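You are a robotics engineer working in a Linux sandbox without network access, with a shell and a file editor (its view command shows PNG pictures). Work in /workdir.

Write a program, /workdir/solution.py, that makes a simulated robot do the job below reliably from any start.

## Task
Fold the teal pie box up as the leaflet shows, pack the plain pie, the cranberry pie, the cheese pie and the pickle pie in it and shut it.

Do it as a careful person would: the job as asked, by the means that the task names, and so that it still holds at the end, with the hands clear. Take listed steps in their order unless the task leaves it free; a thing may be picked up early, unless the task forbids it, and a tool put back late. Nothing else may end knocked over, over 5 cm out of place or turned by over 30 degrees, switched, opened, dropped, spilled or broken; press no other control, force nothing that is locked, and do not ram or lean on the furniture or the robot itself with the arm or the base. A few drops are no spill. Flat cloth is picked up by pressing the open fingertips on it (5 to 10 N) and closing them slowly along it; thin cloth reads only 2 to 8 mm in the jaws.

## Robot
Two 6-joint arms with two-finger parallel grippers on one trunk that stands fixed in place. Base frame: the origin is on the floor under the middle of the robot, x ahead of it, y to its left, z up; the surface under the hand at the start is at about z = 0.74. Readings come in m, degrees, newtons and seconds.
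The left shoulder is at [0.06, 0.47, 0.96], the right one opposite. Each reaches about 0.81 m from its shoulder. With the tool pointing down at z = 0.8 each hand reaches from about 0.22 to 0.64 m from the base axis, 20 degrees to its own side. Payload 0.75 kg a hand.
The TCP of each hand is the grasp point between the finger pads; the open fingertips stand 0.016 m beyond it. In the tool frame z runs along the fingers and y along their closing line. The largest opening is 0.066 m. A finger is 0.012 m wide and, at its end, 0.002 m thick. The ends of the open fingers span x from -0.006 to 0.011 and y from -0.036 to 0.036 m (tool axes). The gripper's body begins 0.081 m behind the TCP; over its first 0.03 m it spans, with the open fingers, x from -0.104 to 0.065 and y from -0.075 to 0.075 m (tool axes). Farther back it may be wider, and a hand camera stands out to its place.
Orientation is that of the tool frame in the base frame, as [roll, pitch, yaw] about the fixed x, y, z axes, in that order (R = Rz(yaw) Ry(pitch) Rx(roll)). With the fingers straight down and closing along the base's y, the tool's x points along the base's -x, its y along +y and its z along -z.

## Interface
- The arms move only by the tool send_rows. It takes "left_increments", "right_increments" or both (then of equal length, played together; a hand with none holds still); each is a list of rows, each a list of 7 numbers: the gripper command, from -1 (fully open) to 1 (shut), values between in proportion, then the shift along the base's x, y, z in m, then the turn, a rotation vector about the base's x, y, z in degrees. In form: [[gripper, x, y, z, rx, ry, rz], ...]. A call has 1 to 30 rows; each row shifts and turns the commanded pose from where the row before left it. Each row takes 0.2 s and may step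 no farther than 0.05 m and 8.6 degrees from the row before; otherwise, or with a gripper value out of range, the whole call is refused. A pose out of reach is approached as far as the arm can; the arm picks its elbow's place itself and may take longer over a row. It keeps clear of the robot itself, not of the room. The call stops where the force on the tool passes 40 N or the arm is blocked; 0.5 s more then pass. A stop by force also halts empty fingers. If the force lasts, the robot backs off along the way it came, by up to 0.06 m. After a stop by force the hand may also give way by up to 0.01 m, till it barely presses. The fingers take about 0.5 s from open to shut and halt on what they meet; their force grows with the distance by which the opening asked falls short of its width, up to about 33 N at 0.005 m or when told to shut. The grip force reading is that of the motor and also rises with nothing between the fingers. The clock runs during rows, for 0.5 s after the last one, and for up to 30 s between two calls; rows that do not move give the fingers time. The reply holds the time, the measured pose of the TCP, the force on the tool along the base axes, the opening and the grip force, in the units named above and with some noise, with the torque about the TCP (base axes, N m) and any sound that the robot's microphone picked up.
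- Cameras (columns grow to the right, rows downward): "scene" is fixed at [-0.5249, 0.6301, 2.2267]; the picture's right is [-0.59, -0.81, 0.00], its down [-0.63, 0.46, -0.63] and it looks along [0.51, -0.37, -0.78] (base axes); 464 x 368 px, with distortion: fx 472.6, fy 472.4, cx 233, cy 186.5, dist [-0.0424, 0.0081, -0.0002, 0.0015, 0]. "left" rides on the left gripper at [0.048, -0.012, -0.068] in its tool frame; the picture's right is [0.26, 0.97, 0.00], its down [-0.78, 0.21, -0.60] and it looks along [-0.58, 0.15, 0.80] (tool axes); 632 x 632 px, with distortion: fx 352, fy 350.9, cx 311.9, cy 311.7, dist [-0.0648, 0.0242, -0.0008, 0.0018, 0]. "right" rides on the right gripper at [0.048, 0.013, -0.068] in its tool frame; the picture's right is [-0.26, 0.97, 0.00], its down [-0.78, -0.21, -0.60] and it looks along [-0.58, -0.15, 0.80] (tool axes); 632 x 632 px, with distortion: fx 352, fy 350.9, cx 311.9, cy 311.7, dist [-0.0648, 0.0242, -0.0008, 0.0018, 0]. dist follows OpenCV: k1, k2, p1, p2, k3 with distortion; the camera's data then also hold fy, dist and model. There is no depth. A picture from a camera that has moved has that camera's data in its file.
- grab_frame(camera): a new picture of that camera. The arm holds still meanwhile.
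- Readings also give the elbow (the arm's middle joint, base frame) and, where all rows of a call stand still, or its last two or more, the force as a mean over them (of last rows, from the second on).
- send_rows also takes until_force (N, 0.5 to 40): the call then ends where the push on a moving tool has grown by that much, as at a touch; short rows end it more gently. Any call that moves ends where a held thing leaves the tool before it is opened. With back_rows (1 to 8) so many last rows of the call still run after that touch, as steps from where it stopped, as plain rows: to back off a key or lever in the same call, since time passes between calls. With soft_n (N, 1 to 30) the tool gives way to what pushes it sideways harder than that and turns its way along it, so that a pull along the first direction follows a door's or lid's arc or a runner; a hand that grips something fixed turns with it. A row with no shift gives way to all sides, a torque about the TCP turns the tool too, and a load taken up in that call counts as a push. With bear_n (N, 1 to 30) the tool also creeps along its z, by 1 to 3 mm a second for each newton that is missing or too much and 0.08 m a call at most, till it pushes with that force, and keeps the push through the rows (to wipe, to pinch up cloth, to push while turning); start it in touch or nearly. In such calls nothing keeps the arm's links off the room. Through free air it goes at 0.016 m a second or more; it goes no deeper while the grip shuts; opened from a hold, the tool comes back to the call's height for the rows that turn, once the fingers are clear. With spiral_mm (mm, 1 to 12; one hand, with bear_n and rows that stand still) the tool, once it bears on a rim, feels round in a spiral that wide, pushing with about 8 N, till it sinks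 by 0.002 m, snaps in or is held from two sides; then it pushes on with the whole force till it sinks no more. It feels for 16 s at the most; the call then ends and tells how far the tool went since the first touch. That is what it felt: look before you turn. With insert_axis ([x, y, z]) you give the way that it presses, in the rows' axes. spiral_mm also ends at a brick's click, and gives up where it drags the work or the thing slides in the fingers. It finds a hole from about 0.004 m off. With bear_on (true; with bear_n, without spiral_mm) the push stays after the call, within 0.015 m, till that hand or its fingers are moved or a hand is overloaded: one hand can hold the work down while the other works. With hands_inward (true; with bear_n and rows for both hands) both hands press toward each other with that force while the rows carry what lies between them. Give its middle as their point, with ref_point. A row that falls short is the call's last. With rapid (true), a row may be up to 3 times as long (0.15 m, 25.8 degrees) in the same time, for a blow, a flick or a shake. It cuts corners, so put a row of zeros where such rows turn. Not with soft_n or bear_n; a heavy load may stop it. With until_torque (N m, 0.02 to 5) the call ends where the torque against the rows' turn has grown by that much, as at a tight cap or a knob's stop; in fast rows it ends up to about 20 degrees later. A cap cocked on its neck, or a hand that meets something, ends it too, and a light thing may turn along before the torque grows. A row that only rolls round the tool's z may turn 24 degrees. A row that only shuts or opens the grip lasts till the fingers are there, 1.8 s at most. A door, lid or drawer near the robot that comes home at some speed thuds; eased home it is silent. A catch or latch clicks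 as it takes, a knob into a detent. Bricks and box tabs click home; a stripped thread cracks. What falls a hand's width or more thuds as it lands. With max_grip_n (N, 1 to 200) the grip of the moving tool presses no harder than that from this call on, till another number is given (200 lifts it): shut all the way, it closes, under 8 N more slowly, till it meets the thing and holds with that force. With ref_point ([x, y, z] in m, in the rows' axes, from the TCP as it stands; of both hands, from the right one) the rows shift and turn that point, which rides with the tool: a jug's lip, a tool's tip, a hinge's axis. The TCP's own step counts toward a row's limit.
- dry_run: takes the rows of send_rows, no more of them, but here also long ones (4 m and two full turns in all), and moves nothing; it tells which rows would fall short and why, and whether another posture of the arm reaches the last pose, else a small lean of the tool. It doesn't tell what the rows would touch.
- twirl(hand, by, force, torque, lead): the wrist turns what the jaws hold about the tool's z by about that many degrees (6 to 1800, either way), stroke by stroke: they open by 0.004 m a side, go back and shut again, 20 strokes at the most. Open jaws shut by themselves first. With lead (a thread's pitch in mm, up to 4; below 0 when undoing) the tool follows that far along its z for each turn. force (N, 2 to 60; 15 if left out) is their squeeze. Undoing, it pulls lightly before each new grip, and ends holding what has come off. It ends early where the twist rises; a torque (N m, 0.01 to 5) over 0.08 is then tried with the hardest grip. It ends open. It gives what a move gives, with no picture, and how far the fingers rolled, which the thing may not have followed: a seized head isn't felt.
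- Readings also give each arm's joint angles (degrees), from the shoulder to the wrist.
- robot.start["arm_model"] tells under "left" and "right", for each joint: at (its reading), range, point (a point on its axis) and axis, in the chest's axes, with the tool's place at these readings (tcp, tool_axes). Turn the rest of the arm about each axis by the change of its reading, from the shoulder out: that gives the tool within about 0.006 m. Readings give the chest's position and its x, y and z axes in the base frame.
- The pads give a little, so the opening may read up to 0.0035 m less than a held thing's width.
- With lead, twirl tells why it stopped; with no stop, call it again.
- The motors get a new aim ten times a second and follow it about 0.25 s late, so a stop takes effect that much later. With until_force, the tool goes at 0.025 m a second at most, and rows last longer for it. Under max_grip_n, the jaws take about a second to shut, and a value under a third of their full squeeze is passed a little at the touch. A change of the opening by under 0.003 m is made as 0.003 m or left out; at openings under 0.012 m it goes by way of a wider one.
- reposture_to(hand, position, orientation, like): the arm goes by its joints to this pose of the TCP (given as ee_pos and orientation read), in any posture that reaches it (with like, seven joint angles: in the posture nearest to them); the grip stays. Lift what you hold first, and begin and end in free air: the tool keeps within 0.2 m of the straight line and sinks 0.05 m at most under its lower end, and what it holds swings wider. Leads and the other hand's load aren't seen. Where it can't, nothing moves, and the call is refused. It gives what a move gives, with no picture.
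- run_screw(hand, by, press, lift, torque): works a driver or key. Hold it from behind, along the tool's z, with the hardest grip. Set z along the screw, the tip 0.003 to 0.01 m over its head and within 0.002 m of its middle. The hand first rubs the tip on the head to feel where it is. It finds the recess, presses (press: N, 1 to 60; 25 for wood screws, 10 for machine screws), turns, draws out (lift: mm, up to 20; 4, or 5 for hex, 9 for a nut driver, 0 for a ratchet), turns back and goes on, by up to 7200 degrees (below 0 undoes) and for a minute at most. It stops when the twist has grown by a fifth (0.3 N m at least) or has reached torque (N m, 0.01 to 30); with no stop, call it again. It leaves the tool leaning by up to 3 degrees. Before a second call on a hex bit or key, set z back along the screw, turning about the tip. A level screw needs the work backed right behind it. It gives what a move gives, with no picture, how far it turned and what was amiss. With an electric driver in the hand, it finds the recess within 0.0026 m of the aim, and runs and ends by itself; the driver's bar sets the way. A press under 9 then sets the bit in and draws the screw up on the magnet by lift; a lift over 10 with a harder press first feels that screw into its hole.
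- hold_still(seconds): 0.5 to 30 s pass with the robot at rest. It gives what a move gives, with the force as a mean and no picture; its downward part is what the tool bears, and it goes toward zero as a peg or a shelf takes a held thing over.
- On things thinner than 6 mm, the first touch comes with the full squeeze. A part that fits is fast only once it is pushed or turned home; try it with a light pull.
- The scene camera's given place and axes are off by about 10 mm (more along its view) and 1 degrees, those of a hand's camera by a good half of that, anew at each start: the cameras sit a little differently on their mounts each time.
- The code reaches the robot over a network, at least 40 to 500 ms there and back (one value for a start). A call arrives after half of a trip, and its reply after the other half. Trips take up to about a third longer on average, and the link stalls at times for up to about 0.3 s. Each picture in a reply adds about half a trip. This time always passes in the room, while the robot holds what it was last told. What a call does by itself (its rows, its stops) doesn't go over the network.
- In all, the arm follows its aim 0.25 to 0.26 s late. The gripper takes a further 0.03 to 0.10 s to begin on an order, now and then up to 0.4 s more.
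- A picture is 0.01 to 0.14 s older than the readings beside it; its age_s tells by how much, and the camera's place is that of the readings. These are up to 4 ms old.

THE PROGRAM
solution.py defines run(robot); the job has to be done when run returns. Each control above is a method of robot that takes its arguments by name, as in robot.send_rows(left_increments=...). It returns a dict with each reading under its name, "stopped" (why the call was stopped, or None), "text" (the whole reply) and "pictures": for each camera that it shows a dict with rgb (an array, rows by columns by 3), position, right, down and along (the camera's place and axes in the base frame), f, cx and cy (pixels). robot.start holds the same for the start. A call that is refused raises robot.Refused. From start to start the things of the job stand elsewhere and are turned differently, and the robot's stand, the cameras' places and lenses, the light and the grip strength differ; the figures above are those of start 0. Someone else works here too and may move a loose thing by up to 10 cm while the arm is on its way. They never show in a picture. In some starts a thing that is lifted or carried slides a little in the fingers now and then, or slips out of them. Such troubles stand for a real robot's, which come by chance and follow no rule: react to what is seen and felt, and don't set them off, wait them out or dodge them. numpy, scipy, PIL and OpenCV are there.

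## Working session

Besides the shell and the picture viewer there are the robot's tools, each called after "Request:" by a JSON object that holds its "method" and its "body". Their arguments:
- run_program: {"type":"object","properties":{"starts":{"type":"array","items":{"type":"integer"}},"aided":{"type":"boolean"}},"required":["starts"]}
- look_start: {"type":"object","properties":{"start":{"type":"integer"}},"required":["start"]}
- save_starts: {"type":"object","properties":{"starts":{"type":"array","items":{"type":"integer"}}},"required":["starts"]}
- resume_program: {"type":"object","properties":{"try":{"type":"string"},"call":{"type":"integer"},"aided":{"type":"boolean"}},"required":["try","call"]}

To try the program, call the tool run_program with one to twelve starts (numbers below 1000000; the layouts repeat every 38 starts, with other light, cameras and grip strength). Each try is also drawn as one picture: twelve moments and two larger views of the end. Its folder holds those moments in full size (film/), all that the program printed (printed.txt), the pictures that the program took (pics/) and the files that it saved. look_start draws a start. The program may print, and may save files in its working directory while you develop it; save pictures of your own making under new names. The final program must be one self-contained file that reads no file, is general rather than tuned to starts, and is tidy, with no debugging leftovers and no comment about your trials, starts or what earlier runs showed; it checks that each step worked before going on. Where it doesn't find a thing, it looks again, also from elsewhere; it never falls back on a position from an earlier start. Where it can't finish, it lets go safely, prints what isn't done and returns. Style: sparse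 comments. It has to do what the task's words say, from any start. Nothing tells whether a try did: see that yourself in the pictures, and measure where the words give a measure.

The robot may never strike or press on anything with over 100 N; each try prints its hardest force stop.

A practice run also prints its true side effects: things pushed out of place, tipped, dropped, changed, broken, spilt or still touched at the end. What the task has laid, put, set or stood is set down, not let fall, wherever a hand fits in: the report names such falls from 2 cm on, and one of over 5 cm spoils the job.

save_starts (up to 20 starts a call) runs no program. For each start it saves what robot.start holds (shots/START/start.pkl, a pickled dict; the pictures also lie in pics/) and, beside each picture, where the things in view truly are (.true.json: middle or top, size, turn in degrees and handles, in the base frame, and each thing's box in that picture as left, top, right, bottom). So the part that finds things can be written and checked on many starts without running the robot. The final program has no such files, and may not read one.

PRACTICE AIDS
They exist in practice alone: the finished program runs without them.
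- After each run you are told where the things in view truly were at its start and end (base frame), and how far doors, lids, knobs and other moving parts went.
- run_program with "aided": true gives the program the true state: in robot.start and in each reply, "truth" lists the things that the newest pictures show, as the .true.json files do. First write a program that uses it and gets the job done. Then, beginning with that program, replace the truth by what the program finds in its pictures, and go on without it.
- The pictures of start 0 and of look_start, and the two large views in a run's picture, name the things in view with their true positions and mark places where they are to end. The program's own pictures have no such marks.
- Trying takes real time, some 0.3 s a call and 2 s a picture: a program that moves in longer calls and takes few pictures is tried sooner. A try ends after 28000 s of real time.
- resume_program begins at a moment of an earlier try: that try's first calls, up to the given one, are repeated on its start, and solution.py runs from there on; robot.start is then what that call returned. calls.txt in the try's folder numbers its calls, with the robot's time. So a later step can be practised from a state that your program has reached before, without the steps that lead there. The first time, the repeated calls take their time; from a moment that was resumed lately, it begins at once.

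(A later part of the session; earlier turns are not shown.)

Request:
{"method": "run_program", "body": {"starts": [304,307,310,313,316,319,322,325,328,331,334,337], "aided": false}}

```text
start 304: the program ran to its end; ended at 1689 s after 578 calls; force stops 0; side effects: none; picture: runs/083_start304/film.png
truly, at the start (base frame, m): teal pie box middle [0.44, 0.121, 0.741], turned 34.0 degrees; plain pie middle [0.435, -0.241, 0.76], turned 179.0 degrees; teal pie box inside top [0.439, 0.122, 0.743], turned 34.0 degrees; cranberry pie middle [0.347, -0.239, 0.76], turned -141.0 degrees; cheese pie middle [0.433, -0.329, 0.76], turned -101.0 degrees; pickle pie middle [0.345, -0.327, 0.76], turned -61.0 degrees; teal pie box left side middle [0.349, 0.06, 0.741], turned to 0.0 degrees (shut 90.0, open 0.0); teal pie box left back ear middle [0.286, 0.154, 0.741], turned to 0.0 degrees (shut 90.0, open 0.0); pie tray middle [0.39, -0.284, 0.744], turned 179.0 degrees; teal pie box left front ear middle [0.414, -0.037, 0.741], turned to -0.0 degrees (shut 90.0, open 0.0); teal pie box back wall middle [0.376, 0.216, 0.741], turned to -0.0 degrees (shut 90.0, open 0.0); teal pie box front wall middle [0.503, 0.026, 0.741], turned to -0.0 degrees (shut 90.0, open 0.0); teal pie box left lid wing middle [0.231, 0.253, 0.741], turned to 0.0 degrees (shut 90.0, open 0.0); teal pie box wall top middle [0.518, 0.004, 0.741], turned to -0.0 degrees (shut 90.0, open 0.0); teal pie box inner wall middle [0.532, -0.017, 0.741], turned to 0.0 degrees (shut 90.0, open 0.0); teal pie box lid middle [0.315, 0.306, 0.741], turned to -0.0 degrees (shut 90.0, open 0.0)
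truly, at the end (base frame, m): pie tray middle [0.39, -0.284, 0.744], turned 179.0 degrees
truly, parts that move: teal pie box left side turns from 90 (shut) to 0 (open) degrees: 0 at the start, 0 to 154.4 on the way, 89.4 at the end; teal pie box left back ear turns from 90 (shut) to 0 (open) degrees: 0 at the start, -58.5 to 137.9 on the way, 89.5 at the end; teal pie box left front ear turns from 90 (shut) to 0 (open) degrees: -0 at the start, -58.5 to 138.2 on the way, 89.6 at the end; teal pie box back wall turns from 90 (shut) to 0 (open) degrees: -0 at the start, -0.3 to 90.6 on the way, 89.6 at the end; teal pie box front wall turns from 90 (shut) to 0 (open) degrees: -0 at the start, -0.9 to 90.8 on the way, 89.5 at the end; teal pie box left lid wing turns from 90 (shut) to 0 (open) degrees: 0 at the start, 0 to 161 on the way, 94.3 at the end; teal pie box wall top turns from 90 (shut) to 0 (open) degrees: -0 at the start, -0 to 98.3 on the way, 79.7 at the end; teal pie box inner wall turns from 90 (shut) to 0 (open) degrees: 0 at the start, 0 to 109 on the way, 99.2 at the end
The box is folded, packed and shut.

start 307: the program ran to its end; ended at 1863 s after 584 calls; force stops 1, the hardest at 40 N; side effects: none; picture: runs/083_start307/film.png
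truly, at the start (base frame, m): teal pie box middle [0.469, 0.091, 0.741], turned -16.0 degrees; plain pie middle [0.408, -0.348, 0.76], turned -48.0 degrees; teal pie box inside top [0.469, 0.092, 0.743], turned -16.0 degrees; cranberry pie middle [0.466, -0.414, 0.76], turned -8.0 degrees; cheese pie middle [0.474, -0.289, 0.76], turned 32.0 degrees; pickle pie middle [0.532, -0.355, 0.76], turned 72.0 degrees; teal pie box left front ear middle [0.332, 0.008, 0.741], turned to -0.0 degrees (shut 90.0, open 0.0); teal pie box inner wall middle [0.424, -0.069, 0.741], turned to 0.0 degrees (shut 90.0, open 0.0); teal pie box wall top middle [0.43, -0.044, 0.741], turned to 0.0 degrees (shut 90.0, open 0.0); teal pie box front wall middle [0.437, -0.019, 0.741], turned to -0.0 degrees (shut 90.0, open 0.0); teal pie box left side middle [0.363, 0.12, 0.741], turned to 0.0 degrees (shut 90.0, open 0.0); pie tray middle [0.47, -0.351, 0.744], turned -48.0 degrees; teal pie box right front ear middle [0.542, -0.051, 0.741], turned to -0.0 degrees (shut 90.0, open 0.0); teal pie box left back ear middle [0.395, 0.23, 0.741], turned to 0.0 degrees (shut 90.0, open 0.0); teal pie box right side middle [0.574, 0.061, 0.741], turned to 0.0 degrees (shut 90.0, open 0.0); teal pie box back wall middle [0.5, 0.201, 0.741], turned to -0.0 degrees (shut 90.0, open 0.0)
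truly, at the end (base frame, m): pie tray middle [0.47, -0.351, 0.744], turned -48.0 degrees
truly, parts that move: teal pie box left front ear turns from 90 (shut) to 0 (open) degrees: -0 at the start, -62.1 to 131.8 on the way, 89.6 at the end; teal pie box inner wall turns from 90 (shut) to 0 (open) degrees: 0 at the start, 0 to 110.2 on the way, 99.6 at the end; teal pie box wall top turns from 90 (shut) to 0 (open) degrees: 0 at the start, 0 to 98.5 on the way, 79.4 at the end; teal pie box front wall turns from 90 (shut) to 0 (open) degrees: -0 at the start, -1.8 to 90.7 on the way, 89.5 at the end; teal pie box left side turns from 90 (shut) to 0 (open) degrees: 0 at the start, 0 to 155.5 on the way, 89.6 at the end; teal pie box right front ear turns from 90 (shut) to 0 (open) degrees: -0 at the start, -64.3 to 137.3 on the way, 89.6 at the end; teal pie box left back ear turns from 90 (shut) to 0 (open) degrees: 0 at the start, -62 to 134.5 on the way, 89.4 at the end; teal pie box right side turns from 90 (shut) to 0 (open) degrees: 0 at the start, 0 to 156.2 on the way, 89.6 at the end
The box is folded, packed and shut.

start 310: the program ran to its end; ended at 1863 s after 577 calls; force stops 0; side effects: none; picture: runs/083_start310/film.png
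truly, at the start (base frame, m): teal pie box middle [0.478, 0.069, 0.741], turned -24.0 degrees; plain pie middle [0.489, -0.232, 0.76], turned -122.0 degrees; teal pie box inside top [0.479, 0.071, 0.743], turned -24.0 degrees; cranberry pie middle [0.442, -0.307, 0.76], turned -82.0 degrees; cheese pie middle [0.563, -0.279, 0.76], turned -42.0 degrees; pickle pie middle [0.516, -0.354, 0.76], turned -2.0 degrees; pie tray middle [0.502, -0.293, 0.744], turned -122.0 degrees; teal pie box left front ear middle [0.331, 0.008, 0.741], turned to -0.0 degrees (shut 90.0, open 0.0); teal pie box left side middle [0.379, 0.114, 0.741], turned to 0.0 degrees (shut 90.0, open 0.0); teal pie box wall top middle [0.421, -0.058, 0.741], turned to 0.0 degrees (shut 90.0, open 0.0); teal pie box front wall middle [0.431, -0.035, 0.741], turned to -0.0 degrees (shut 90.0, open 0.0); teal pie box inner wall middle [0.41, -0.082, 0.741], turned to 0.0 degrees (shut 90.0, open 0.0); teal pie box right front ear middle [0.53, -0.082, 0.741], turned to -0.0 degrees (shut 90.0, open 0.0); teal pie box left back ear middle [0.425, 0.218, 0.741], turned to 0.0 degrees (shut 90.0, open 0.0); teal pie box back wall middle [0.525, 0.174, 0.741], turned to -0.0 degrees (shut 90.0, open 0.0); teal pie box right side middle [0.578, 0.025, 0.741], turned to 0.0 degrees (shut 90.0, open 0.0)
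truly, at the end (base frame, m): pie tray middle [0.502, -0.293, 0.744], turned -122.0 degrees
truly, parts that move: teal pie box left front ear turns from 90 (shut) to 0 (open) degrees: -0 at the start, -42.6 to 137.7 on the way, 89.6 at the end; teal pie box left side turns from 90 (shut) to 0 (open) degrees: 0 at the start, 0 to 150 on the way, 89.4 at the end; teal pie box wall top turns from 90 (shut) to 0 (open) degrees: 0 at the start, 0 to 98.4 on the way, 79.7 at the end; teal pie box front wall turns from 90 (shut) to 0 (open) degrees: -0 at the start, -0 to 92.8 on the way, 89.5 at the end; teal pie box inner wall turns from 90 (shut) to 0 (open) degrees: 0 at the start, 0 to 109.1 on the way, 99.2 at the end; teal pie box right front ear turns from 90 (shut) to 0 (open) degrees: -0 at the start, -32.5 to 130.8 on the way, 89.6 at the end; teal pie box left back ear turns from 90 (shut) to 0 (open) degrees: 0 at the start, -42.6 to 134.6 on the way, 89.5 at the end; teal pie box back wall turns from 90 (shut) to 0 (open) degrees: -0 at the start, -0 to 90.6 on the way, 89.7 at the end
The box is folded, packed and shut.

start 313: the program ran to its end; ended at 1937 s after 667 calls; force stops 1, the hardest at 40 N; side effects: none; picture: runs/083_start313/film.png
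truly, at the start (base frame, m): teal pie box middle [0.398, 0.137, 0.741], turned 20.0 degrees; plain pie middle [0.489, -0.261, 0.76], turned 102.0 degrees; teal pie box inside top [0.397, 0.138, 0.743], turned 20.0 degrees; cranberry pie middle [0.472, -0.175, 0.76], turned 142.0 degrees; cheese pie middle [0.403, -0.278, 0.76], turned -178.0 degrees; pickle pie middle [0.386, -0.192, 0.76], turned -138.0 degrees; pie tray middle [0.437, -0.226, 0.744], turned 102.0 degrees; teal pie box left side middle [0.295, 0.099, 0.741], turned to 0.0 degrees (shut 90.0, open 0.0); teal pie box left front ear middle [0.336, -0.011, 0.741], turned to -0.0 degrees (shut 90.0, open 0.0); teal pie box left back ear middle [0.256, 0.205, 0.741], turned to 0.0 degrees (shut 90.0, open 0.0); teal pie box front wall middle [0.438, 0.03, 0.741], turned to -0.0 degrees (shut 90.0, open 0.0); teal pie box wall top middle [0.447, 0.006, 0.741], turned to -0.0 degrees (shut 90.0, open 0.0); teal pie box back wall middle [0.358, 0.244, 0.741], turned to -0.0 degrees (shut 90.0, open 0.0); teal pie box inner wall middle [0.456, -0.018, 0.741], turned to 0.0 degrees (shut 90.0, open 0.0); teal pie box right side middle [0.5, 0.175, 0.741], turned to 0.0 degrees (shut 90.0, open 0.0); teal pie box left lid wing middle [0.226, 0.314, 0.741], turned to 0.0 degrees (shut 90.0, open 0.0)
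truly, at the end (base frame, m): teal pie box middle [0.344, -0.011, 0.741], turned -1.0 degrees; teal pie box inside top [0.344, -0.01, 0.743], turned -1.0 degrees; pie tray middle [0.437, -0.226, 0.744], turned 102.0 degrees
truly, parts that move: teal pie box left side turns from 90 (shut) to 0 (open) degrees: 0 at the start, 0 to 147.9 on the way, 89.4 at the end; teal pie box left front ear turns from 90 (shut) to 0 (open) degrees: -0 at the start, -34.2 to 137.6 on the way, 89.6 at the end; teal pie box left back ear turns from 90 (shut) to 0 (open) degrees: 0 at the start, -34.1 to 137.7 on the way, 89.5 at the end; teal pie box front wall turns from 90 (shut) to 0 (open) degrees: -0 at the start, -0 to 92.8 on the way, 89.5 at the end; teal pie box wall top turns from 90 (shut) to 0 (open) degrees: -0 at the start, -0 to 98 on the way, 79.2 at the end; teal pie box back wall turns from 90 (shut) to 0 (open) degrees: -0 at the start, -0.2 to 90.6 on the way, 89.6 at the end; teal pie box inner wall turns from 90 (shut) to 0 (open) degrees: 0 at the start, 0 to 110.7 on the way, 99.7 at the end; teal pie box right side turns from 90 (shut) to 0 (open) degrees: 0 at the start, 0 to 148.9 on the way, 89.4 at the end
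The box is folded, packed and shut.

start 316: the program ran to its end; ended at 2057 s after 677 calls; force stops 1, the hardest at 40 N; side effects: none; picture: runs/083_start316/film.png
truly, at the start (base frame, m): teal pie box middle [0.431, 0.066, 0.741], turned 9.0 degrees; plain pie middle [0.34, -0.254, 0.76], turned -92.0 degrees; teal pie box inside top [0.43, 0.068, 0.743], turned 9.0 degrees; cranberry pie middle [0.337, -0.342, 0.76], turned -52.0 degrees; cheese pie middle [0.428, -0.257, 0.76], turned -12.0 degrees; pickle pie middle [0.425, -0.345, 0.76], turned 28.0 degrees; teal pie box left side middle [0.323, 0.049, 0.741], turned to 0.0 degrees (shut 90.0, open 0.0); pie tray middle [0.383, -0.299, 0.744], turned -92.0 degrees; teal pie box left front ear middle [0.341, -0.067, 0.741], turned to -0.0 degrees (shut 90.0, open 0.0); teal pie box left back ear middle [0.305, 0.161, 0.741], turned to 0.0 degrees (shut 90.0, open 0.0); teal pie box front wall middle [0.448, -0.047, 0.741], turned to -0.0 degrees (shut 90.0, open 0.0); teal pie box back wall middle [0.413, 0.179, 0.741], turned to -0.0 degrees (shut 90.0, open 0.0); teal pie box wall top middle [0.453, -0.073, 0.741], turned to -0.0 degrees (shut 90.0, open 0.0); teal pie box inner wall middle [0.456, -0.098, 0.741], turned to 0.0 degrees (shut 90.0, open 0.0); teal pie box left lid wing middle [0.297, 0.274, 0.741], turned to 0.0 degrees (shut 90.0, open 0.0); teal pie box right side middle [0.538, 0.083, 0.741], turned to 0.0 degrees (shut 90.0, open 0.0)
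truly, at the end (base frame, m): pie tray middle [0.383, -0.299, 0.744], turned -92.0 degrees
truly, parts that move: teal pie box left side turns from 90 (shut) to 0 (open) degrees: 0 at the start, 0 to 149.5 on the way, 89.4 at the end; teal pie box left front ear turns from 90 (shut) to 0 (open) degrees: -0 at the start, -40.8 to 139.9 on the way, 89.6 at the end; teal pie box left back ear turns from 90 (shut) to 0 (open) degrees: 0 at the start, -40.7 to 134.7 on the way, 89.5 at the end; teal pie box front wall turns from 90 (shut) to 0 (open) degrees: -0 at the start, -0 to 90.8 on the way, 89.5 at the end; teal pie box back wall turns from 90 (shut) to 0 (open) degrees: -0 at the start, -0.1 to 90.6 on the way, 88.9 at the end; teal pie box wall top turns from 90 (shut) to 0 (open) degrees: -0 at the start, -0 to 98.3 on the way, 79.7 at the end; teal pie box inner wall turns from 90 (shut) to 0 (open) degrees: 0 at the start, 0 to 110.6 on the way, 99.3 at the end; teal pie box left lid wing turns from 90 (shut) to 0 (open) degrees: 0 at the start, 0 to 162.5 on the way, 96.2 at the end
The box is folded, packed and shut.

start 319: the program ran to its end; ended at 1795 s after 569 calls; force stops 0; side effects: none; picture: runs/083_start319/film.png
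truly, at the start (base frame, m): teal pie box middle [0.429, 0.093, 0.741], turned -25.0 degrees; plain pie middle [0.354, -0.196, 0.76], turned -173.0 degrees; teal pie box inside top [0.43, 0.094, 0.743], turned -25.0 degrees; cranberry pie middle [0.266, -0.206, 0.76], turned -133.0 degrees; cheese pie middle [0.364, -0.283, 0.76], turned -93.0 degrees; pickle pie middle [0.277, -0.293, 0.76], turned -53.0 degrees; teal pie box left front ear middle [0.281, 0.032, 0.741], turned to -0.0 degrees (shut 90.0, open 0.0); teal pie box inner wall middle [0.36, -0.058, 0.741], turned to 0.0 degrees (shut 90.0, open 0.0); teal pie box wall top middle [0.371, -0.034, 0.741], turned to 0.0 degrees (shut 90.0, open 0.0); teal pie box front wall middle [0.381, -0.011, 0.741], turned to -0.0 degrees (shut 90.0, open 0.0); pie tray middle [0.315, -0.244, 0.744], turned -173.0 degrees; teal pie box left side middle [0.33, 0.139, 0.741], turned to 0.0 degrees (shut 90.0, open 0.0); teal pie box right front ear middle [0.479, -0.059, 0.741], turned to -0.0 degrees (shut 90.0, open 0.0); teal pie box right side middle [0.528, 0.047, 0.741], turned to 0.0 degrees (shut 90.0, open 0.0); teal pie box left back ear middle [0.378, 0.242, 0.741], turned to 0.0 degrees (shut 90.0, open 0.0); teal pie box back wall middle [0.477, 0.197, 0.741], turned to -0.0 degrees (shut 90.0, open 0.0)
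truly, at the end (base frame, m): pie tray middle [0.315, -0.244, 0.744], turned -173.0 degrees
truly, parts that move: teal pie box left front ear turns from 90 (shut) to 0 (open) degrees: -0 at the start, -59 to 137.8 on the way, 89.6 at the end; teal pie box inner wall turns from 90 (shut) to 0 (open) degrees: 0 at the start, 0 to 105.5 on the way, 99.2 at the end; teal pie box wall top turns from 90 (shut) to 0 (open) degrees: 0 at the start, 0 to 98.7 on the way, 79.8 at the end; teal pie box front wall turns from 90 (shut) to 0 (open) degrees: -0 at the start, -2.2 to 91.2 on the way, 89.5 at the end; teal pie box left side turns from 90 (shut) to 0 (open) degrees: 0 at the start, 0 to 154.6 on the way, 89.6 at the end; teal pie box right front ear turns from 90 (shut) to 0 (open) degrees: -0 at the start, -50.7 to 133.3 on the way, 89.6 at the end; teal pie box right side turns from 90 (shut) to 0 (open) degrees: 0 at the start, 0 to 152.2 on the way, 89.6 at the end; teal pie box left back ear turns from 90 (shut) to 0 (open) degrees: 0 at the start, -59 to 138.7 on the way, 89.4 at the end
The box is folded, packed and shut.

start 322: the program ran to its end; ended at 1846 s after 661 calls; force stops 0; side effects: none; picture: runs/083_start322/film.png
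truly, at the start (base frame, m): teal pie box middle [0.41, 0.076, 0.741], turned -2.0 degrees; plain pie middle [0.463, -0.286, 0.76], turned 26.0 degrees; teal pie box inside top [0.41, 0.077, 0.743], turned -2.0 degrees; cranberry pie middle [0.542, -0.248, 0.76], turned 66.0 degrees; cheese pie middle [0.425, -0.207, 0.76], turned 106.0 degrees; pickle pie middle [0.504, -0.169, 0.76], turned 146.0 degrees; teal pie box left side middle [0.301, 0.079, 0.741], turned to 0.0 degrees (shut 90.0, open 0.0); teal pie box front wall middle [0.407, -0.039, 0.741], turned to -0.0 degrees (shut 90.0, open 0.0); teal pie box left front ear middle [0.298, -0.038, 0.741], turned to -0.0 degrees (shut 90.0, open 0.0); pie tray middle [0.484, -0.227, 0.744], turned 26.0 degrees; teal pie box wall top middle [0.406, -0.064, 0.741], turned to -0.0 degrees (shut 90.0, open 0.0); teal pie box inner wall middle [0.406, -0.09, 0.741], turned to 0.0 degrees (shut 90.0, open 0.0); teal pie box left back ear middle [0.305, 0.192, 0.741], turned to 0.0 degrees (shut 90.0, open 0.0); teal pie box back wall middle [0.414, 0.19, 0.741], turned to -0.0 degrees (shut 90.0, open 0.0); teal pie box right side middle [0.519, 0.073, 0.741], turned to 0.0 degrees (shut 90.0, open 0.0); teal pie box right front ear middle [0.516, -0.044, 0.741], turned to -0.0 degrees (shut 90.0, open 0.0)
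truly, at the end (base frame, m): teal pie box middle [0.375, -0.026, 0.741], turned 1.0 degrees; cranberry pie middle [0.335, 0.011, 0.759], turned 68.0 degrees; pickle pie middle [0.338, -0.064, 0.759], turned 119.0 degrees
truly, parts that move: teal pie box left side turns from 90 (shut) to 0 (open) degrees: 0 at the start, 0 to 155 on the way, 89.2 at the end; teal pie box front wall turns from 90 (shut) to 0 (open) degrees: -0 at the start, -0.6 to 90.7 on the way, 89.5 at the end; teal pie box left front ear turns from 90 (shut) to 0 (open) degrees: -0 at the start, -60.4 to 138 on the way, 89.6 at the end; teal pie box wall top turns from 90 (shut) to 0 (open) degrees: -0 at the start, -0 to 98.2 on the way, 79.6 at the end; teal pie box inner wall turns from 90 (shut) to 0 (open) degrees: 0 at the start, 0 to 109.9 on the way, 99.3 at the end; teal pie box left back ear turns from 90 (shut) to 0 (open) degrees: 0 at the start, -60.4 to 136.1 on the way, 86.6 at the end; teal pie box back wall turns from 90 (shut) to 0 (open) degrees: -0 at the start, -0.2 to 90.7 on the way, 53.9 at the end; teal pie box right side turns from 90 (shut) to 0 (open) degrees: 0 at the start, 0 to 153.9 on the way, 89.2 at the end
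Stopped: the lid is not shut. Not done: shutting the lid.

start 325: the program ran to its end; ended at 1682 s after 556 calls; force stops 0; side effects: none; picture: runs/083_start325/film.png
truly, at the start (base frame, m): teal pie box middle [0.444, 0.159, 0.741], turned 9.0 degrees; plain pie middle [0.403, -0.158, 0.76], turned -128.0 degrees; teal pie box inside top [0.444, 0.16, 0.743], turned 9.0 degrees; cranberry pie middle [0.349, -0.227, 0.76], turned -88.0 degrees; cheese pie middle [0.472, -0.211, 0.76], turned -48.0 degrees; pickle pie middle [0.418, -0.281, 0.76], turned -8.0 degrees; teal pie box left front ear middle [0.356, 0.026, 0.741], turned to -0.0 degrees (shut 90.0, open 0.0); teal pie box left side middle [0.337, 0.141, 0.741], turned to 0.0 degrees (shut 90.0, open 0.0); teal pie box front wall middle [0.463, 0.046, 0.741], turned to -0.0 degrees (shut 90.0, open 0.0); teal pie box wall top middle [0.467, 0.02, 0.741], turned to 0.0 degrees (shut 90.0, open 0.0); teal pie box inner wall middle [0.472, -0.005, 0.741], turned to 0.0 degrees (shut 90.0, open 0.0); pie tray middle [0.411, -0.219, 0.744], turned -128.0 degrees; teal pie box left back ear middle [0.318, 0.253, 0.741], turned to 0.0 degrees (shut 90.0, open 0.0); teal pie box right front ear middle [0.571, 0.061, 0.741], turned to -0.0 degrees (shut 90.0, open 0.0); teal pie box back wall middle [0.426, 0.271, 0.741], turned to -0.0 degrees (shut 90.0, open 0.0); teal pie box right side middle [0.552, 0.177, 0.741], turned to 0.0 degrees (shut 90.0, open 0.0)
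truly, at the end (base frame, m): pie tray middle [0.411, -0.219, 0.744], turned -128.0 degrees
truly, parts that move: teal pie box left front ear turns from 90 (shut) to 0 (open) degrees: -0 at the start, -48.3 to 137.6 on the way, 89.6 at the end; teal pie box left side turns from 90 (shut) to 0 (open) degrees: 0 at the start, 0 to 151.5 on the way, 89.4 at the end; teal pie box front wall turns from 90 (shut) to 0 (open) degrees: -0 at the start, -0.9 to 90.9 on the way, 89.5 at the end; teal pie box wall top turns from 90 (shut) to 0 (open) degrees: 0 at the start, 0 to 98.4 on the way, 79.7 at the end; teal pie box inner wall turns from 90 (shut) to 0 (open) degrees: 0 at the start, 0 to 109.2 on the way, 99.2 at the end; teal pie box left back ear turns from 90 (shut) to 0 (open) degrees: 0 at the start, -48.3 to 136.2 on the way, 89.5 at the end; teal pie box right front ear turns from 90 (shut) to 0 (open) degrees: -0 at the start, -64.6 to 135.5 on the way, 89.6 at the end; teal pie box back wall turns from 90 (shut) to 0 (open) degrees: -0 at the start, -0.2 to 90.6 on the way, 89.6 at the end
The box is folded, packed and shut.

start 328: the program ran to its end; ended at 2011 s after 636 calls; force stops 1, the hardest at 41 N; side effects: none; picture: runs/083_start328/film.png
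truly, at the start (base frame, m): teal pie box middle [0.322, 0.184, 0.741], turned -7.0 degrees; plain pie middle [0.42, -0.18, 0.76], turned 100.0 degrees; teal pie box inside top [0.323, 0.185, 0.743], turned -7.0 degrees; cranberry pie middle [0.405, -0.093, 0.76], turned 140.0 degrees; cheese pie middle [0.333, -0.195, 0.76], turned 180.0 degrees; pickle pie middle [0.318, -0.108, 0.76], turned -140.0 degrees; teal pie box front wall middle [0.309, 0.07, 0.741], turned to -0.0 degrees (shut 90.0, open 0.0); teal pie box wall top middle [0.306, 0.044, 0.741], turned to -0.0 degrees (shut 90.0, open 0.0); teal pie box right front ear middle [0.417, 0.055, 0.741], turned to -0.0 degrees (shut 90.0, open 0.0); teal pie box inner wall middle [0.303, 0.019, 0.741], turned to 0.0 degrees (shut 90.0, open 0.0); teal pie box right side middle [0.431, 0.17, 0.741], turned to 0.0 degrees (shut 90.0, open 0.0); pie tray middle [0.369, -0.144, 0.744], turned 100.0 degrees; teal pie box left front ear middle [0.2, 0.081, 0.741], turned to -0.0 degrees (shut 90.0, open 0.0); teal pie box left side middle [0.214, 0.197, 0.741], turned to 0.0 degrees (shut 90.0, open 0.0); teal pie box back wall middle [0.336, 0.297, 0.741], turned to -0.0 degrees (shut 90.0, open 0.0); teal pie box right back ear middle [0.444, 0.283, 0.741], turned to 0.0 degrees (shut 90.0, open 0.0)
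truly, at the end (base frame, m): 
truly, parts that move: teal pie box front wall turns from 90 (shut) to 0 (open) degrees: -0 at the start, -3.8 to 91.3 on the way, 89.5 at the end; teal pie box wall top turns from 90 (shut) to 0 (open) degrees: -0 at the start, -0 to 98.5 on the way, 79.6 at the end; teal pie box right front ear turns from 90 (shut) to 0 (open) degrees: -0 at the start, -66.7 to 134.4 on the way, 89.6 at the end; teal pie box inner wall turns from 90 (shut) to 0 (open) degrees: 0 at the start, 0 to 109.2 on the way, 99.4 at the end; teal pie box right side turns from 90 (shut) to 0 (open) degrees: 0 at the start, 0 to 157 on the way, 89.4 at the end; teal pie box left front ear turns from 90 (shut) to 0 (open) degrees: -0 at the start, -41.2 to 138.9 on the way, 89.6 at the end; teal pie box left side turns from 90 (shut) to 0 (open) degrees: 0 at the start, 0 to 149.6 on the way, 89.4 at the end; teal pie box back wall turns from 90 (shut) to 0 (open) degrees: -0 at the start, -0.2 to 90.7 on the way, 89.4 at the end
The box is folded, packed and shut.

start 331: the program ran to its end; ended at 1756 s after 522 calls; force stops 0; side effects: none; picture: runs/083_start331/film.png
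truly, at the start (base frame, m): teal pie box middle [0.365, 0.06, 0.741], turned -12.0 degrees; plain pie middle [0.466, -0.345, 0.76], turned 100.0 degrees; teal pie box inside top [0.366, 0.062, 0.743], turned -12.0 degrees; cranberry pie middle [0.45, -0.258, 0.76], turned 140.0 degrees; cheese pie middle [0.379, -0.361, 0.76], turned -180.0 degrees; pickle pie middle [0.363, -0.274, 0.76], turned -140.0 degrees; teal pie box left front ear middle [0.235, -0.032, 0.741], turned to -0.0 degrees (shut 90.0, open 0.0); teal pie box front wall middle [0.342, -0.052, 0.741], turned to -0.0 degrees (shut 90.0, open 0.0); teal pie box wall top middle [0.337, -0.077, 0.741], turned to 0.0 degrees (shut 90.0, open 0.0); teal pie box inner wall middle [0.332, -0.102, 0.741], turned to 0.0 degrees (shut 90.0, open 0.0); teal pie box left side middle [0.258, 0.082, 0.741], turned to 0.0 degrees (shut 90.0, open 0.0); teal pie box right front ear middle [0.449, -0.076, 0.741], turned to -0.0 degrees (shut 90.0, open 0.0); teal pie box right side middle [0.472, 0.038, 0.741], turned to 0.0 degrees (shut 90.0, open 0.0); pie tray middle [0.415, -0.309, 0.744], turned 100.0 degrees; teal pie box left back ear middle [0.281, 0.194, 0.741], turned to 0.0 degrees (shut 90.0, open 0.0); teal pie box back wall middle [0.388, 0.172, 0.741], turned to -0.0 degrees (shut 90.0, open 0.0)
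truly, at the end (base frame, m): pie tray middle [0.415, -0.309, 0.744], turned 100.0 degrees
truly, parts that move: teal pie box left front ear turns from 90 (shut) to 0 (open) degrees: -0 at the start, -49.9 to 143.2 on the way, 89.6 at the end; teal pie box front wall turns from 90 (shut) to 0 (open) degrees: -0 at the start, -0 to 92.7 on the way, 89.5 at the end; teal pie box wall top turns from 90 (shut) to 0 (open) degrees: 0 at the start, 0 to 98.4 on the way, 79.7 at the end; teal pie box inner wall turns from 90 (shut) to 0 (open) degrees: 0 at the start, 0 to 108 on the way, 99.2 at the end; teal pie box left side turns from 90 (shut) to 0 (open) degrees: 0 at the start, 0 to 151.9 on the way, 89.4 at the end; teal pie box right front ear turns from 90 (shut) to 0 (open) degrees: -0 at the start, -27.9 to 131.5 on the way, 89.6 at the end; teal pie box right side turns from 90 (shut) to 0 (open) degrees: 0 at the start, 0 to 146.6 on the way, 89.4 at the end; teal pie box left back ear turns from 90 (shut) to 0 (open) degrees: 0 at the start, -49.9 to 137.2 on the way, 89.5 at the end
The box is folded, packed and shut.

start 334: the program ran to its end; ended at 2065 s after 648 calls; force stops 0; side effects: none; picture: runs/083_start334/film.png
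truly, at the start (base frame, m): teal pie box middle [0.37, 0.001, 0.741], turned -29.0 degrees; plain pie middle [0.383, -0.295, 0.76], turned -174.0 degrees; teal pie box inside top [0.371, 0.002, 0.743], turned -29.0 degrees; cranberry pie middle [0.296, -0.304, 0.76], turned -134.0 degrees; cheese pie middle [0.393, -0.382, 0.76], turned -94.0 degrees; pickle pie middle [0.305, -0.391, 0.76], turned -54.0 degrees; teal pie box front wall middle [0.315, -0.099, 0.741], turned to -0.0 degrees (shut 90.0, open 0.0); teal pie box left front ear middle [0.219, -0.049, 0.741], turned to -0.0 degrees (shut 90.0, open 0.0); teal pie box wall top middle [0.303, -0.122, 0.741], turned to 0.0 degrees (shut 90.0, open 0.0); teal pie box inner wall middle [0.291, -0.144, 0.741], turned to 0.0 degrees (shut 90.0, open 0.0); teal pie box left side middle [0.275, 0.054, 0.741], turned to 0.0 degrees (shut 90.0, open 0.0); teal pie box right front ear middle [0.41, -0.154, 0.741], turned to -0.0 degrees (shut 90.0, open 0.0); teal pie box right side middle [0.466, -0.052, 0.741], turned to 0.0 degrees (shut 90.0, open 0.0); teal pie box left back ear middle [0.33, 0.153, 0.741], turned to 0.0 degrees (shut 90.0, open 0.0); teal pie box back wall middle [0.425, 0.101, 0.741], turned to -0.0 degrees (shut 90.0, open 0.0); pie tray middle [0.344, -0.343, 0.744], turned -174.0 degrees
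truly, at the end (base frame, m): pie tray middle [0.344, -0.343, 0.744], turned -174.0 degrees
truly, parts that move: teal pie box front wall turns from 90 (shut) to 0 (open) degrees: -0 at the start, -1 to 91.1 on the way, 89.5 at the end; teal pie box left front ear turns from 90 (shut) to 0 (open) degrees: -0 at the start, -49.7 to 133.9 on the way, 89.6 at the end; teal pie box wall top turns from 90 (shut) to 0 (open) degrees: 0 at the start, 0 to 98.6 on the way, 79.5 at the end; teal pie box inner wall turns from 90 (shut) to 0 (open) degrees: 0 at the start, 0 to 109.9 on the way, 99.4 at the end; teal pie box left side turns from 90 (shut) to 0 (open) degrees: 0 at the start, 0 to 151.8 on the way, 91.2 at the end; teal pie box right front ear turns from 90 (shut) to 0 (open) degrees: -0 at the start, -40.6 to 133.3 on the way, 89.6 at the end; teal pie box right side turns from 90 (shut) to 0 (open) degrees: 0 at the start, -1 to 149.5 on the way, 89.4 at the end; teal pie box left back ear turns from 90 (shut) to 0 (open) degrees: 0 at the start, -49.7 to 134.8 on the way, 89.5 at the end
The box is folded, packed and shut.

start 337: the program ran to its end; ended at 1763 s after 590 calls; force stops 1, the hardest at 40 N; side effects: none; picture: runs/083_start337/film.png
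truly, at the start (base frame, m): teal pie box middle [0.369, 0.134, 0.741], turned -17.0 degrees; plain pie middle [0.377, -0.301, 0.76], turned 136.0 degrees; teal pie box inside top [0.37, 0.135, 0.743], turned -17.0 degrees; cranberry pie middle [0.314, -0.24, 0.76], turned 175.0 degrees; cheese pie middle [0.316, -0.364, 0.76], turned -144.0 degrees; pickle pie middle [0.253, -0.303, 0.76], turned -105.0 degrees; teal pie box inner wall middle [0.321, -0.024, 0.741], turned to 0.0 degrees (shut 90.0, open 0.0); teal pie box wall top middle [0.328, 0.0, 0.741], turned to -0.0 degrees (shut 90.0, open 0.0); teal pie box front wall middle [0.336, 0.025, 0.741], turned to -0.0 degrees (shut 90.0, open 0.0); teal pie box left front ear middle [0.231, 0.054, 0.741], turned to -0.0 degrees (shut 90.0, open 0.0); pie tray middle [0.315, -0.302, 0.744], turned 136.0 degrees; teal pie box right front ear middle [0.439, -0.01, 0.741], turned to -0.0 degrees (shut 90.0, open 0.0); teal pie box left side middle [0.265, 0.166, 0.741], turned to 0.0 degrees (shut 90.0, open 0.0); teal pie box right side middle [0.474, 0.102, 0.741], turned to 0.0 degrees (shut 90.0, open 0.0); teal pie box back wall middle [0.403, 0.243, 0.741], turned to -0.0 degrees (shut 90.0, open 0.0); teal pie box left back ear middle [0.298, 0.274, 0.741], turned to 0.0 degrees (shut 90.0, open 0.0)
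truly, at the end (base frame, m): pie tray middle [0.315, -0.302, 0.744], turned 135.0 degrees
truly, parts that move: teal pie box inner wall turns from 90 (shut) to 0 (open) degrees: 0 at the start, 0 to 109.2 on the way, 99.5 at the end; teal pie box wall top turns from 90 (shut) to 0 (open) degrees: -0 at the start, -0 to 98.2 on the way, 79.5 at the end; teal pie box front wall turns from 90 (shut) to 0 (open) degrees: -0 at the start, -2.6 to 92 on the way, 89.5 at the end; teal pie box left front ear turns from 90 (shut) to 0 (open) degrees: -0 at the start, -54.2 to 139 on the way, 89.6 at the end; teal pie box right front ear turns from 90 (shut) to 0 (open) degrees: -0 at the start, -48.5 to 134.8 on the way, 89.6 at the end; teal pie box left side turns from 90 (shut) to 0 (open) degrees: 0 at the start, 0 to 153.1 on the way, 89.4 at the end; teal pie box right side turns from 90 (shut) to 0 (open) degrees: 0 at the start, 0 to 151.6 on the way, 89.4 at the end; teal pie box back wall turns from 90 (shut) to 0 (open) degrees: -0 at the start, -0.3 to 90.6 on the way, 89.6 at the end
The box is folded, packed and shut.
```

View /workdir/runs/083_start322/film.png

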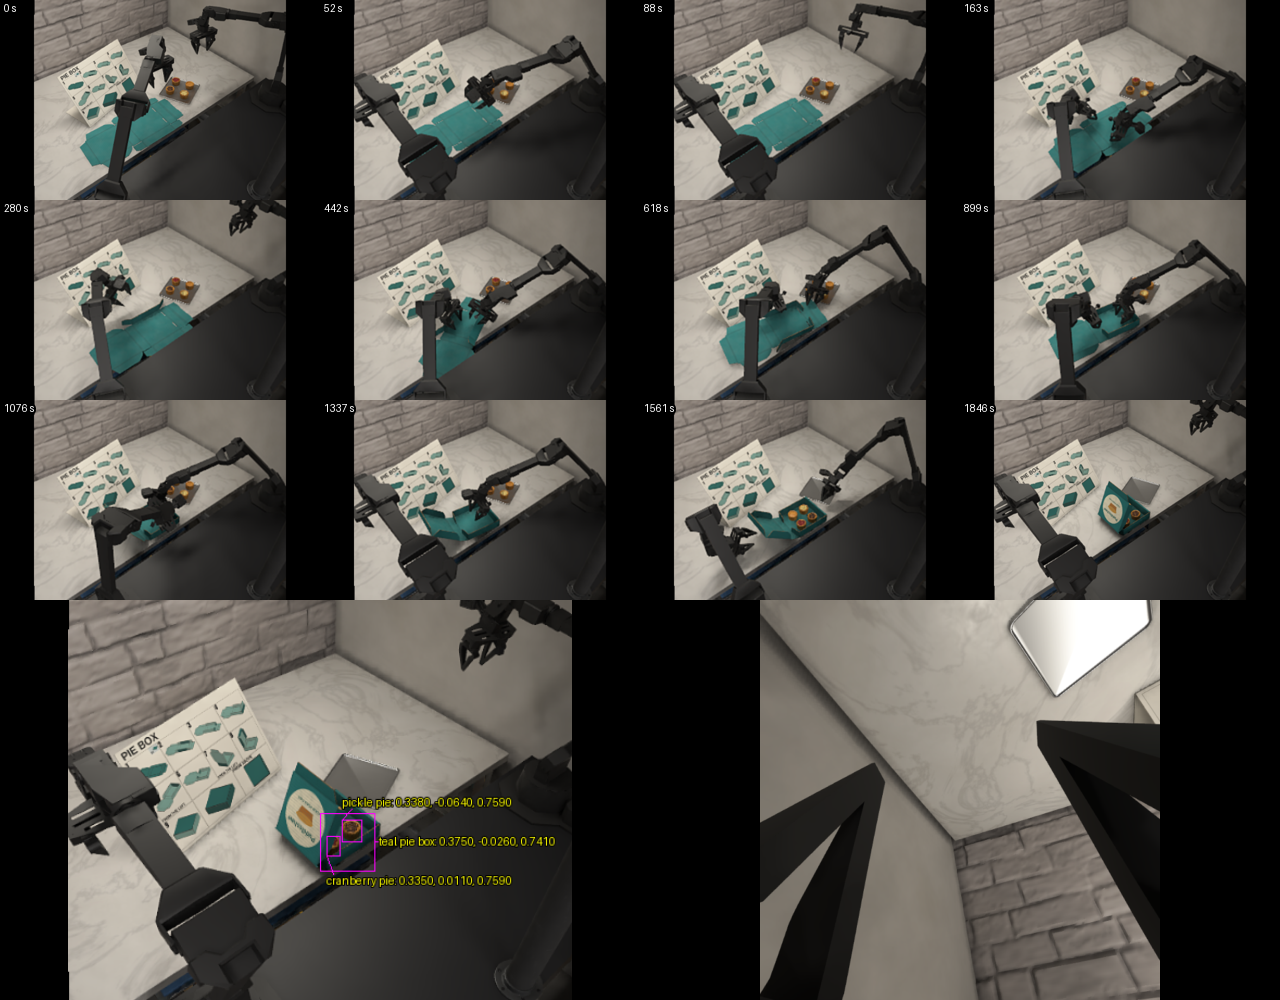

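```bash
cd /workdir && cat src/80_close.py && ls runs/083_start322 runs/083_start322/film && ls runs/083_start322/pics | tail -40 && tail -75 runs/083_start322/calls.txt | cut -c1-220
```

```text
# ---------------------------------------------------------------- shutting the lid

LID_AJAR = 70.0
# The front hand's tilt, place and push; the rear hand's tilt and downward push.
SHUTTING = ((30, -115, 0, 29, 3), (30, -100, 1.5, 29, 3), (30, -90, 3, 29, 3), (34, -82, 4.5, 29, 4), (40, -76, 6, 29, 5),
            (42, -75, 6, 29, 6), (42, -75, 6, 26, 8), (42, -75, 6, 23, 10), (42, -76, 6, 20, 12), (42, -78, 6, 17, 12),
            (42, -86, 3, 15, 11), (42, -110, 0, 14, 10), (42, -130, 0, 10, 12), (42, -130, 0, 8, 15))


def fork(end, tilt, yaw, flip):
    """A tool orientation in the box frame that points at the rear (end 1) or front (-1) with one finger over the other, and the lower finger."""
    R = rot(Z * yaw) @ aim(vec(0, -end * sin(tilt), -cos(tilt)), flip * X)
    return R, -end * flip


def rear_stops(box, u, yaw, flip):
    """The lower finger sets the back wall upright; then the hand turns about it, and the upper finger brings the lid over."""
    def stop(tilt, y, force, back=90.0, z=36.0):
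        R, low = fork(1, tilt, yaw * tilt / 70, flip)
        opening = MAX_OPEN if force else (height - 39) / sin(tilt)
        T = pose(vec(u, y, z) - R @ fingertip(opening, low), R)
        tip = apply(T, fingertip(opening + 2 * TIP_THICK, -low)) - vec(0, 91.5 + 44.9 * cos(back), CARD / 2 + 44.9 * sin(back))
        shape = box.bent({"back": back, "lid": max(max(atan(tip[2], tip[1]) + 1, 52 * (y < far)) - back, box.angles["lid"])})
        return Stop(box.T @ T, opening, box.way(0, -force, 0) - Z * 3 * cos(tilt) * (force > 0), shape, -box.way(*Y))

    back, slope = box.angles["back"], np.clip(box.angles["back"] + box.angles["lid"], 25, 89)
    height = np.clip(box.point("lid", 0, 309.6)[2] - TABLE - 35, 55, 100)
    far = 132 + 44.9 * cos(back) + (height - 44.9 * sin(back)) * cos(slope) / sin(slope)
    return [stop(68, far + 25, 0, back)] + [stop(68, y, f, b) for y, f, b in zip(np.linspace(far - 18, 93, 5), (0, 1, 2, 4, 7), np.linspace(back, 90, 5))] + \
        [stop(tilt, 93, force) for tilt, force in ((60, 8), (52, 8), (44, 7), (37, 5), (31, 3))]


def fence_stops(box, u, yaw, flip):
    """The shut fingers stand against the front wall."""
    R = box.T[:3, :3] @ fork(-1, 46, yaw, flip)[0]
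    T = touching(box, "front", u, -124, R, 0, 0)
    return [Stop(shifted(T, box.way(0, -25, 30)), 0, NO_FORCE, box), Stop(shifted(T, box.way(0, -6, 0)), 0, NO_FORCE, box), Stop(T, 0, NO_FORCE, box)]


def horn_stops(box, u, yaw, flip):
    """The back of the shut fingers pushes the flap's edge in over the front wall and leads it down like a shoehorn."""
    def stop(tilt, y, force, z=58.0):
        R, low = fork(-1, tilt, yaw, flip)
        return Stop(box.T @ pose(vec(u, y, z) - R @ fingertip(2 * TIP_THICK, -low), R), 0, box.way(0, force, 0), box)

    return [stop(32, -140, 0, 62)] + [stop(*row[:3]) for row in SHUTTING] + [stop(42, -150, 0, 90)]


def press_stops(box, u, yaw, flip):
    """The rear hand turns on about its lower finger, so that the upper one presses the lid down; the last three stops leave it."""
    def stop(tilt, forward, down, y=93.0, z=36.0):
        R, low = fork(1, tilt, yaw * tilt / 70, flip)
        shape = box.bent({"back": 90, "lid": np.interp(tilt, [8, 31], [90, LID_AJAR]), "flap": 90})
        return Stop(box.T @ pose(vec(u, y, z) - R @ fingertip(MAX_OPEN, low), R), MAX_OPEN, box.way(0, -forward, -down), shape)

    return [stop(tilt, force + 1, down) for _, _, force, tilt, down in SHUTTING] + \
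        [stop(10, 0, 0, 98, 40), stop(14, 0, 0, 110, 70), stop(25, 0, 0, 135, 115)]


class Closer(Packer):
    def plan_shut(self):
        """Plans for the rear and the front hand, with the joint cost in the first; None if either has none."""
        ajar = {"back": 90, "lid": LID_AJAR}
        hows = [(abs(u) / 30 + (yaw / 20) ** 2, (u, yaw, flip)) for u in (0, -20, 20) for yaw in range(-20, 21, 10) for flip in (-1, 1)]
        rear, front = HANDS[::1 if cos(self.box.yaw) > 0 else -1]
        pushes = self.choose(rear, [(k, -how[2], lambda box, how=how: rear_stops(box, *how) + press_stops(box, *how)) for k, how in hows],
                             ["back", "lid"], tries=30)
        guides = self.choose(front, [(k, 0, lambda box, how=how: fence_stops(box, *how) + horn_stops(box.bent(ajar | {"flap": 90}), *how))
                                     for k, how in hows], ["front", "ridge", "inner", "flap", "lid"], tries=30)
        return pushes and guides and pushes._replace(cost=(pushes.cost + guides.cost) / 2, hold=guides)

    def shut(self, plan):
        """Brings the lid over with its wings inside the sides, tucks the flap in and presses the lid home."""
        rear, front, count = plan.hand, plan.hold.hand, len(SHUTTING)
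        self.take_up(plan._replace(hold=None))
        self.observe(rear)
        pushes = plan.stops(self.box)[:-count - 3]
        fence = self.begin(plan.hold)[:3]
        self.stroke(front, fence)
        self.duet({rear: pushes, front: [fence[-1]._replace(push=-0.8 * stop.push * [1, 1, 0]) for stop in pushes]})
        self.box = self.box.bent({"back": 90, "lid": LID_AJAR})
        guides = plan.hold.stops(self.box)[3:]
        self.stroke(front, [fence[1], guides[0]])
        self.observe(front)
        guides, pushes = plan.hold.stops(self.box)[4:], plan.stops(self.box)[-count - 3:]
        extra, turn = np.zeros((2, 3)), self.box.T[:3, :3]
        for push, guide in zip(pushes[:count], guides):
            self.duet({hand: [stop._replace(T=shifted(stop.T, turn @ e))] for hand, stop, e in zip((rear, front), (push, guide), extra)}, 4)
            lags = np.array([self[rear].lag, self[front].lag]) @ turn - extra
            lags[1, 1] -= lags[0, 1]
            extra = np.clip(extra + 0.6 * lags * [0, 1, 1], [[0, -9, -12], [0, -5, -5]], [[0, 5, 5], [0, 12, 12]])
        self.pause(20)
        self.duet({rear: pushes[count:], front: guides[-1:] * 3})
        self.box = self.box.bent({"lid": 90, "flap": 90})
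        return front
runs/083_start322:
calls.txt
film
film.png
pics
printed.txt
solution.py

runs/083_start322/film:
00_0s.png
01_52s.png
02_88s.png
03_163s.png
04_280s.png
05_442s.png
06_618s.png
07_899s.png
08_1076s.png
09_1337s.png
10_1561s.png
11_1846s.png
608_right.json
608_right.png
613_right.json
613_right.png
615_left.json
615_left.png
620_right.json
620_right.png
626_right.json
626_right.png
644_right.json
644_right.png
646_right.json
646_right.png
650_right.json
650_right.png
653_left.json
653_left.png
655_right.json
655_right.png
660_right.json
660_right.png
678_right.json
678_right.png
680_right.json
680_right.png
683_right.json
683_right.png
687_left.json
687_left.png
689_right.json
689_right.png
694_right.json
694_right.png
712_right.json
712_right.png
715_right.json
715_right.png
717_right.json
717_right.png
587 1626.3 s grab_frame
588 1632.5 s send_rows
589 1632.5 s grab_frame
590 1640.0 s send_rows
591 1641.2 s send_rows
592 1642.3 s send_rows
593 1642.5 s grab_frame
594 1653.0 s send_rows
595 1653.1 s grab_frame
596 1656.9 s send_rows
597 1656.9 s grab_frame
598 1660.0 s send_rows
599 1666.3 s send_rows
600 1668.9 s send_rows
601 1671.9 s send_rows
602 1672.0 s grab_frame
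603 1674.1 s send_rows
604 1675.5 s send_rows
605 1676.7 s send_rows
606 1677.7 s send_rows
607 1678.7 s send_rows
608 1679.6 s send_rows
609 1680.6 s send_rows
610 1681.3 s send_rows
611 1682.1 s send_rows
612 1682.9 s send_rows
613 1684.1 s send_rows
614 1686.1 s send_rows
615 1687.8 s send_rows
616 1688.6 s send_rows
617 1709.1 s hold_still
618 1715.2 s send_rows
619 1718.2 s send_rows
620 1718.3 s grab_frame
621 1724.2 s send_rows
622 1724.3 s grab_frame
623 1731.2 s send_rows
624 1732.4 s send_rows
625 1732.5 s grab_frame
626 1744.3 s send_rows
627 1745.5 s send_rows
628 1745.6 s grab_frame
629 1749.3 s send_rows
630 1749.4 s grab_frame
631 1752.5 s send_rows
632 1758.8 s send_rows
633 1761.3 s send_rows
634 1764.4 s send_rows
635 1764.5 s grab_frame
636 1766.6 s send_rows
637 1768.0 s send_rows
638 1769.0 s send_rows
639 1770.0 s send_rows
640 1771.0 s send_rows
641 1771.8 s send_rows
642 1772.6 s send_rows
643 1773.4 s send_rows
644 1774.4 s send_rows
645 1775.3 s send_rows
646 1776.5 s send_rows
647 1778.5 s send_rows
648 1780.1 s send_rows
649 1781.0 s send_rows
650 1801.6 s hold_still
651 1807.6 s send_rows
652 1810.7 s send_rows
653 1810.7 s grab_frame
654 1816.5 s send_rows
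655 1817.7 s send_rows
656 1817.8 s grab_frame
657 1825.7 s send_rows
658 1825.8 s grab_frame
659 1837.4 s send_rows
660 1841.4 s send_rows
661 1845.7 s send_rows
```

```bash
cd /workdir && ls runs/083_start322/pics/*.png | tail -32 | xargs -n1 basename | tr '\n' ' '; cat > /tmp/mont.py <<'EOF'
import sys,cv2,numpy as np,os
out=sys.argv[1]; cols=int(sys.argv[2]); size=int(sys.argv[3]); fs=sys.argv[4:]
ims=[]
for f in fs:
    im=cv2.imread(f); h,w=im.shape[:2]; im=cv2.resize(im,(size,int(size*h/w)),interpolation=cv2.INTER_AREA)
    pad=np.zeros((size,size,3),np.uint8); pad[:im.shape[0]]=im[:size]
    lab=f.split('/')[-3][-3:]+' '+os.path.basename(f)[:-4]
    cv2.putText(pad,lab,(4,16),0,0.5,(0,255,255),1); ims.append(pad)
while len(ims)%cols: ims.append(np.zeros_like(ims[0]))
cv2.imwrite(out,np.vstack([np.hstack(ims[i:i+cols]) for i in range(0,len(ims),cols)]))
EOF
python3 /tmp/mont.py view/m322.png 5 380 $(ls runs/083_start322/pics/*.png | tail -25)
```

```text
533_left.png 539_left.png 544_right.png 551_right.png 559_right.png 565_right.png 573_right.png 579_right.png 584_right.png 591_right.png 599_right.png 602_right.png 608_right.png 613_right.png 615_left.png 620_right.png 626_right.png 644_right.png 646_right.png 650_right.png 653_left.png 655_right.png 660_right.png 678_right.png 680_right.png 683_right.png 687_left.png 689_right.png 694_right.png 712_right.png 715_right.png 717_right.png 
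```

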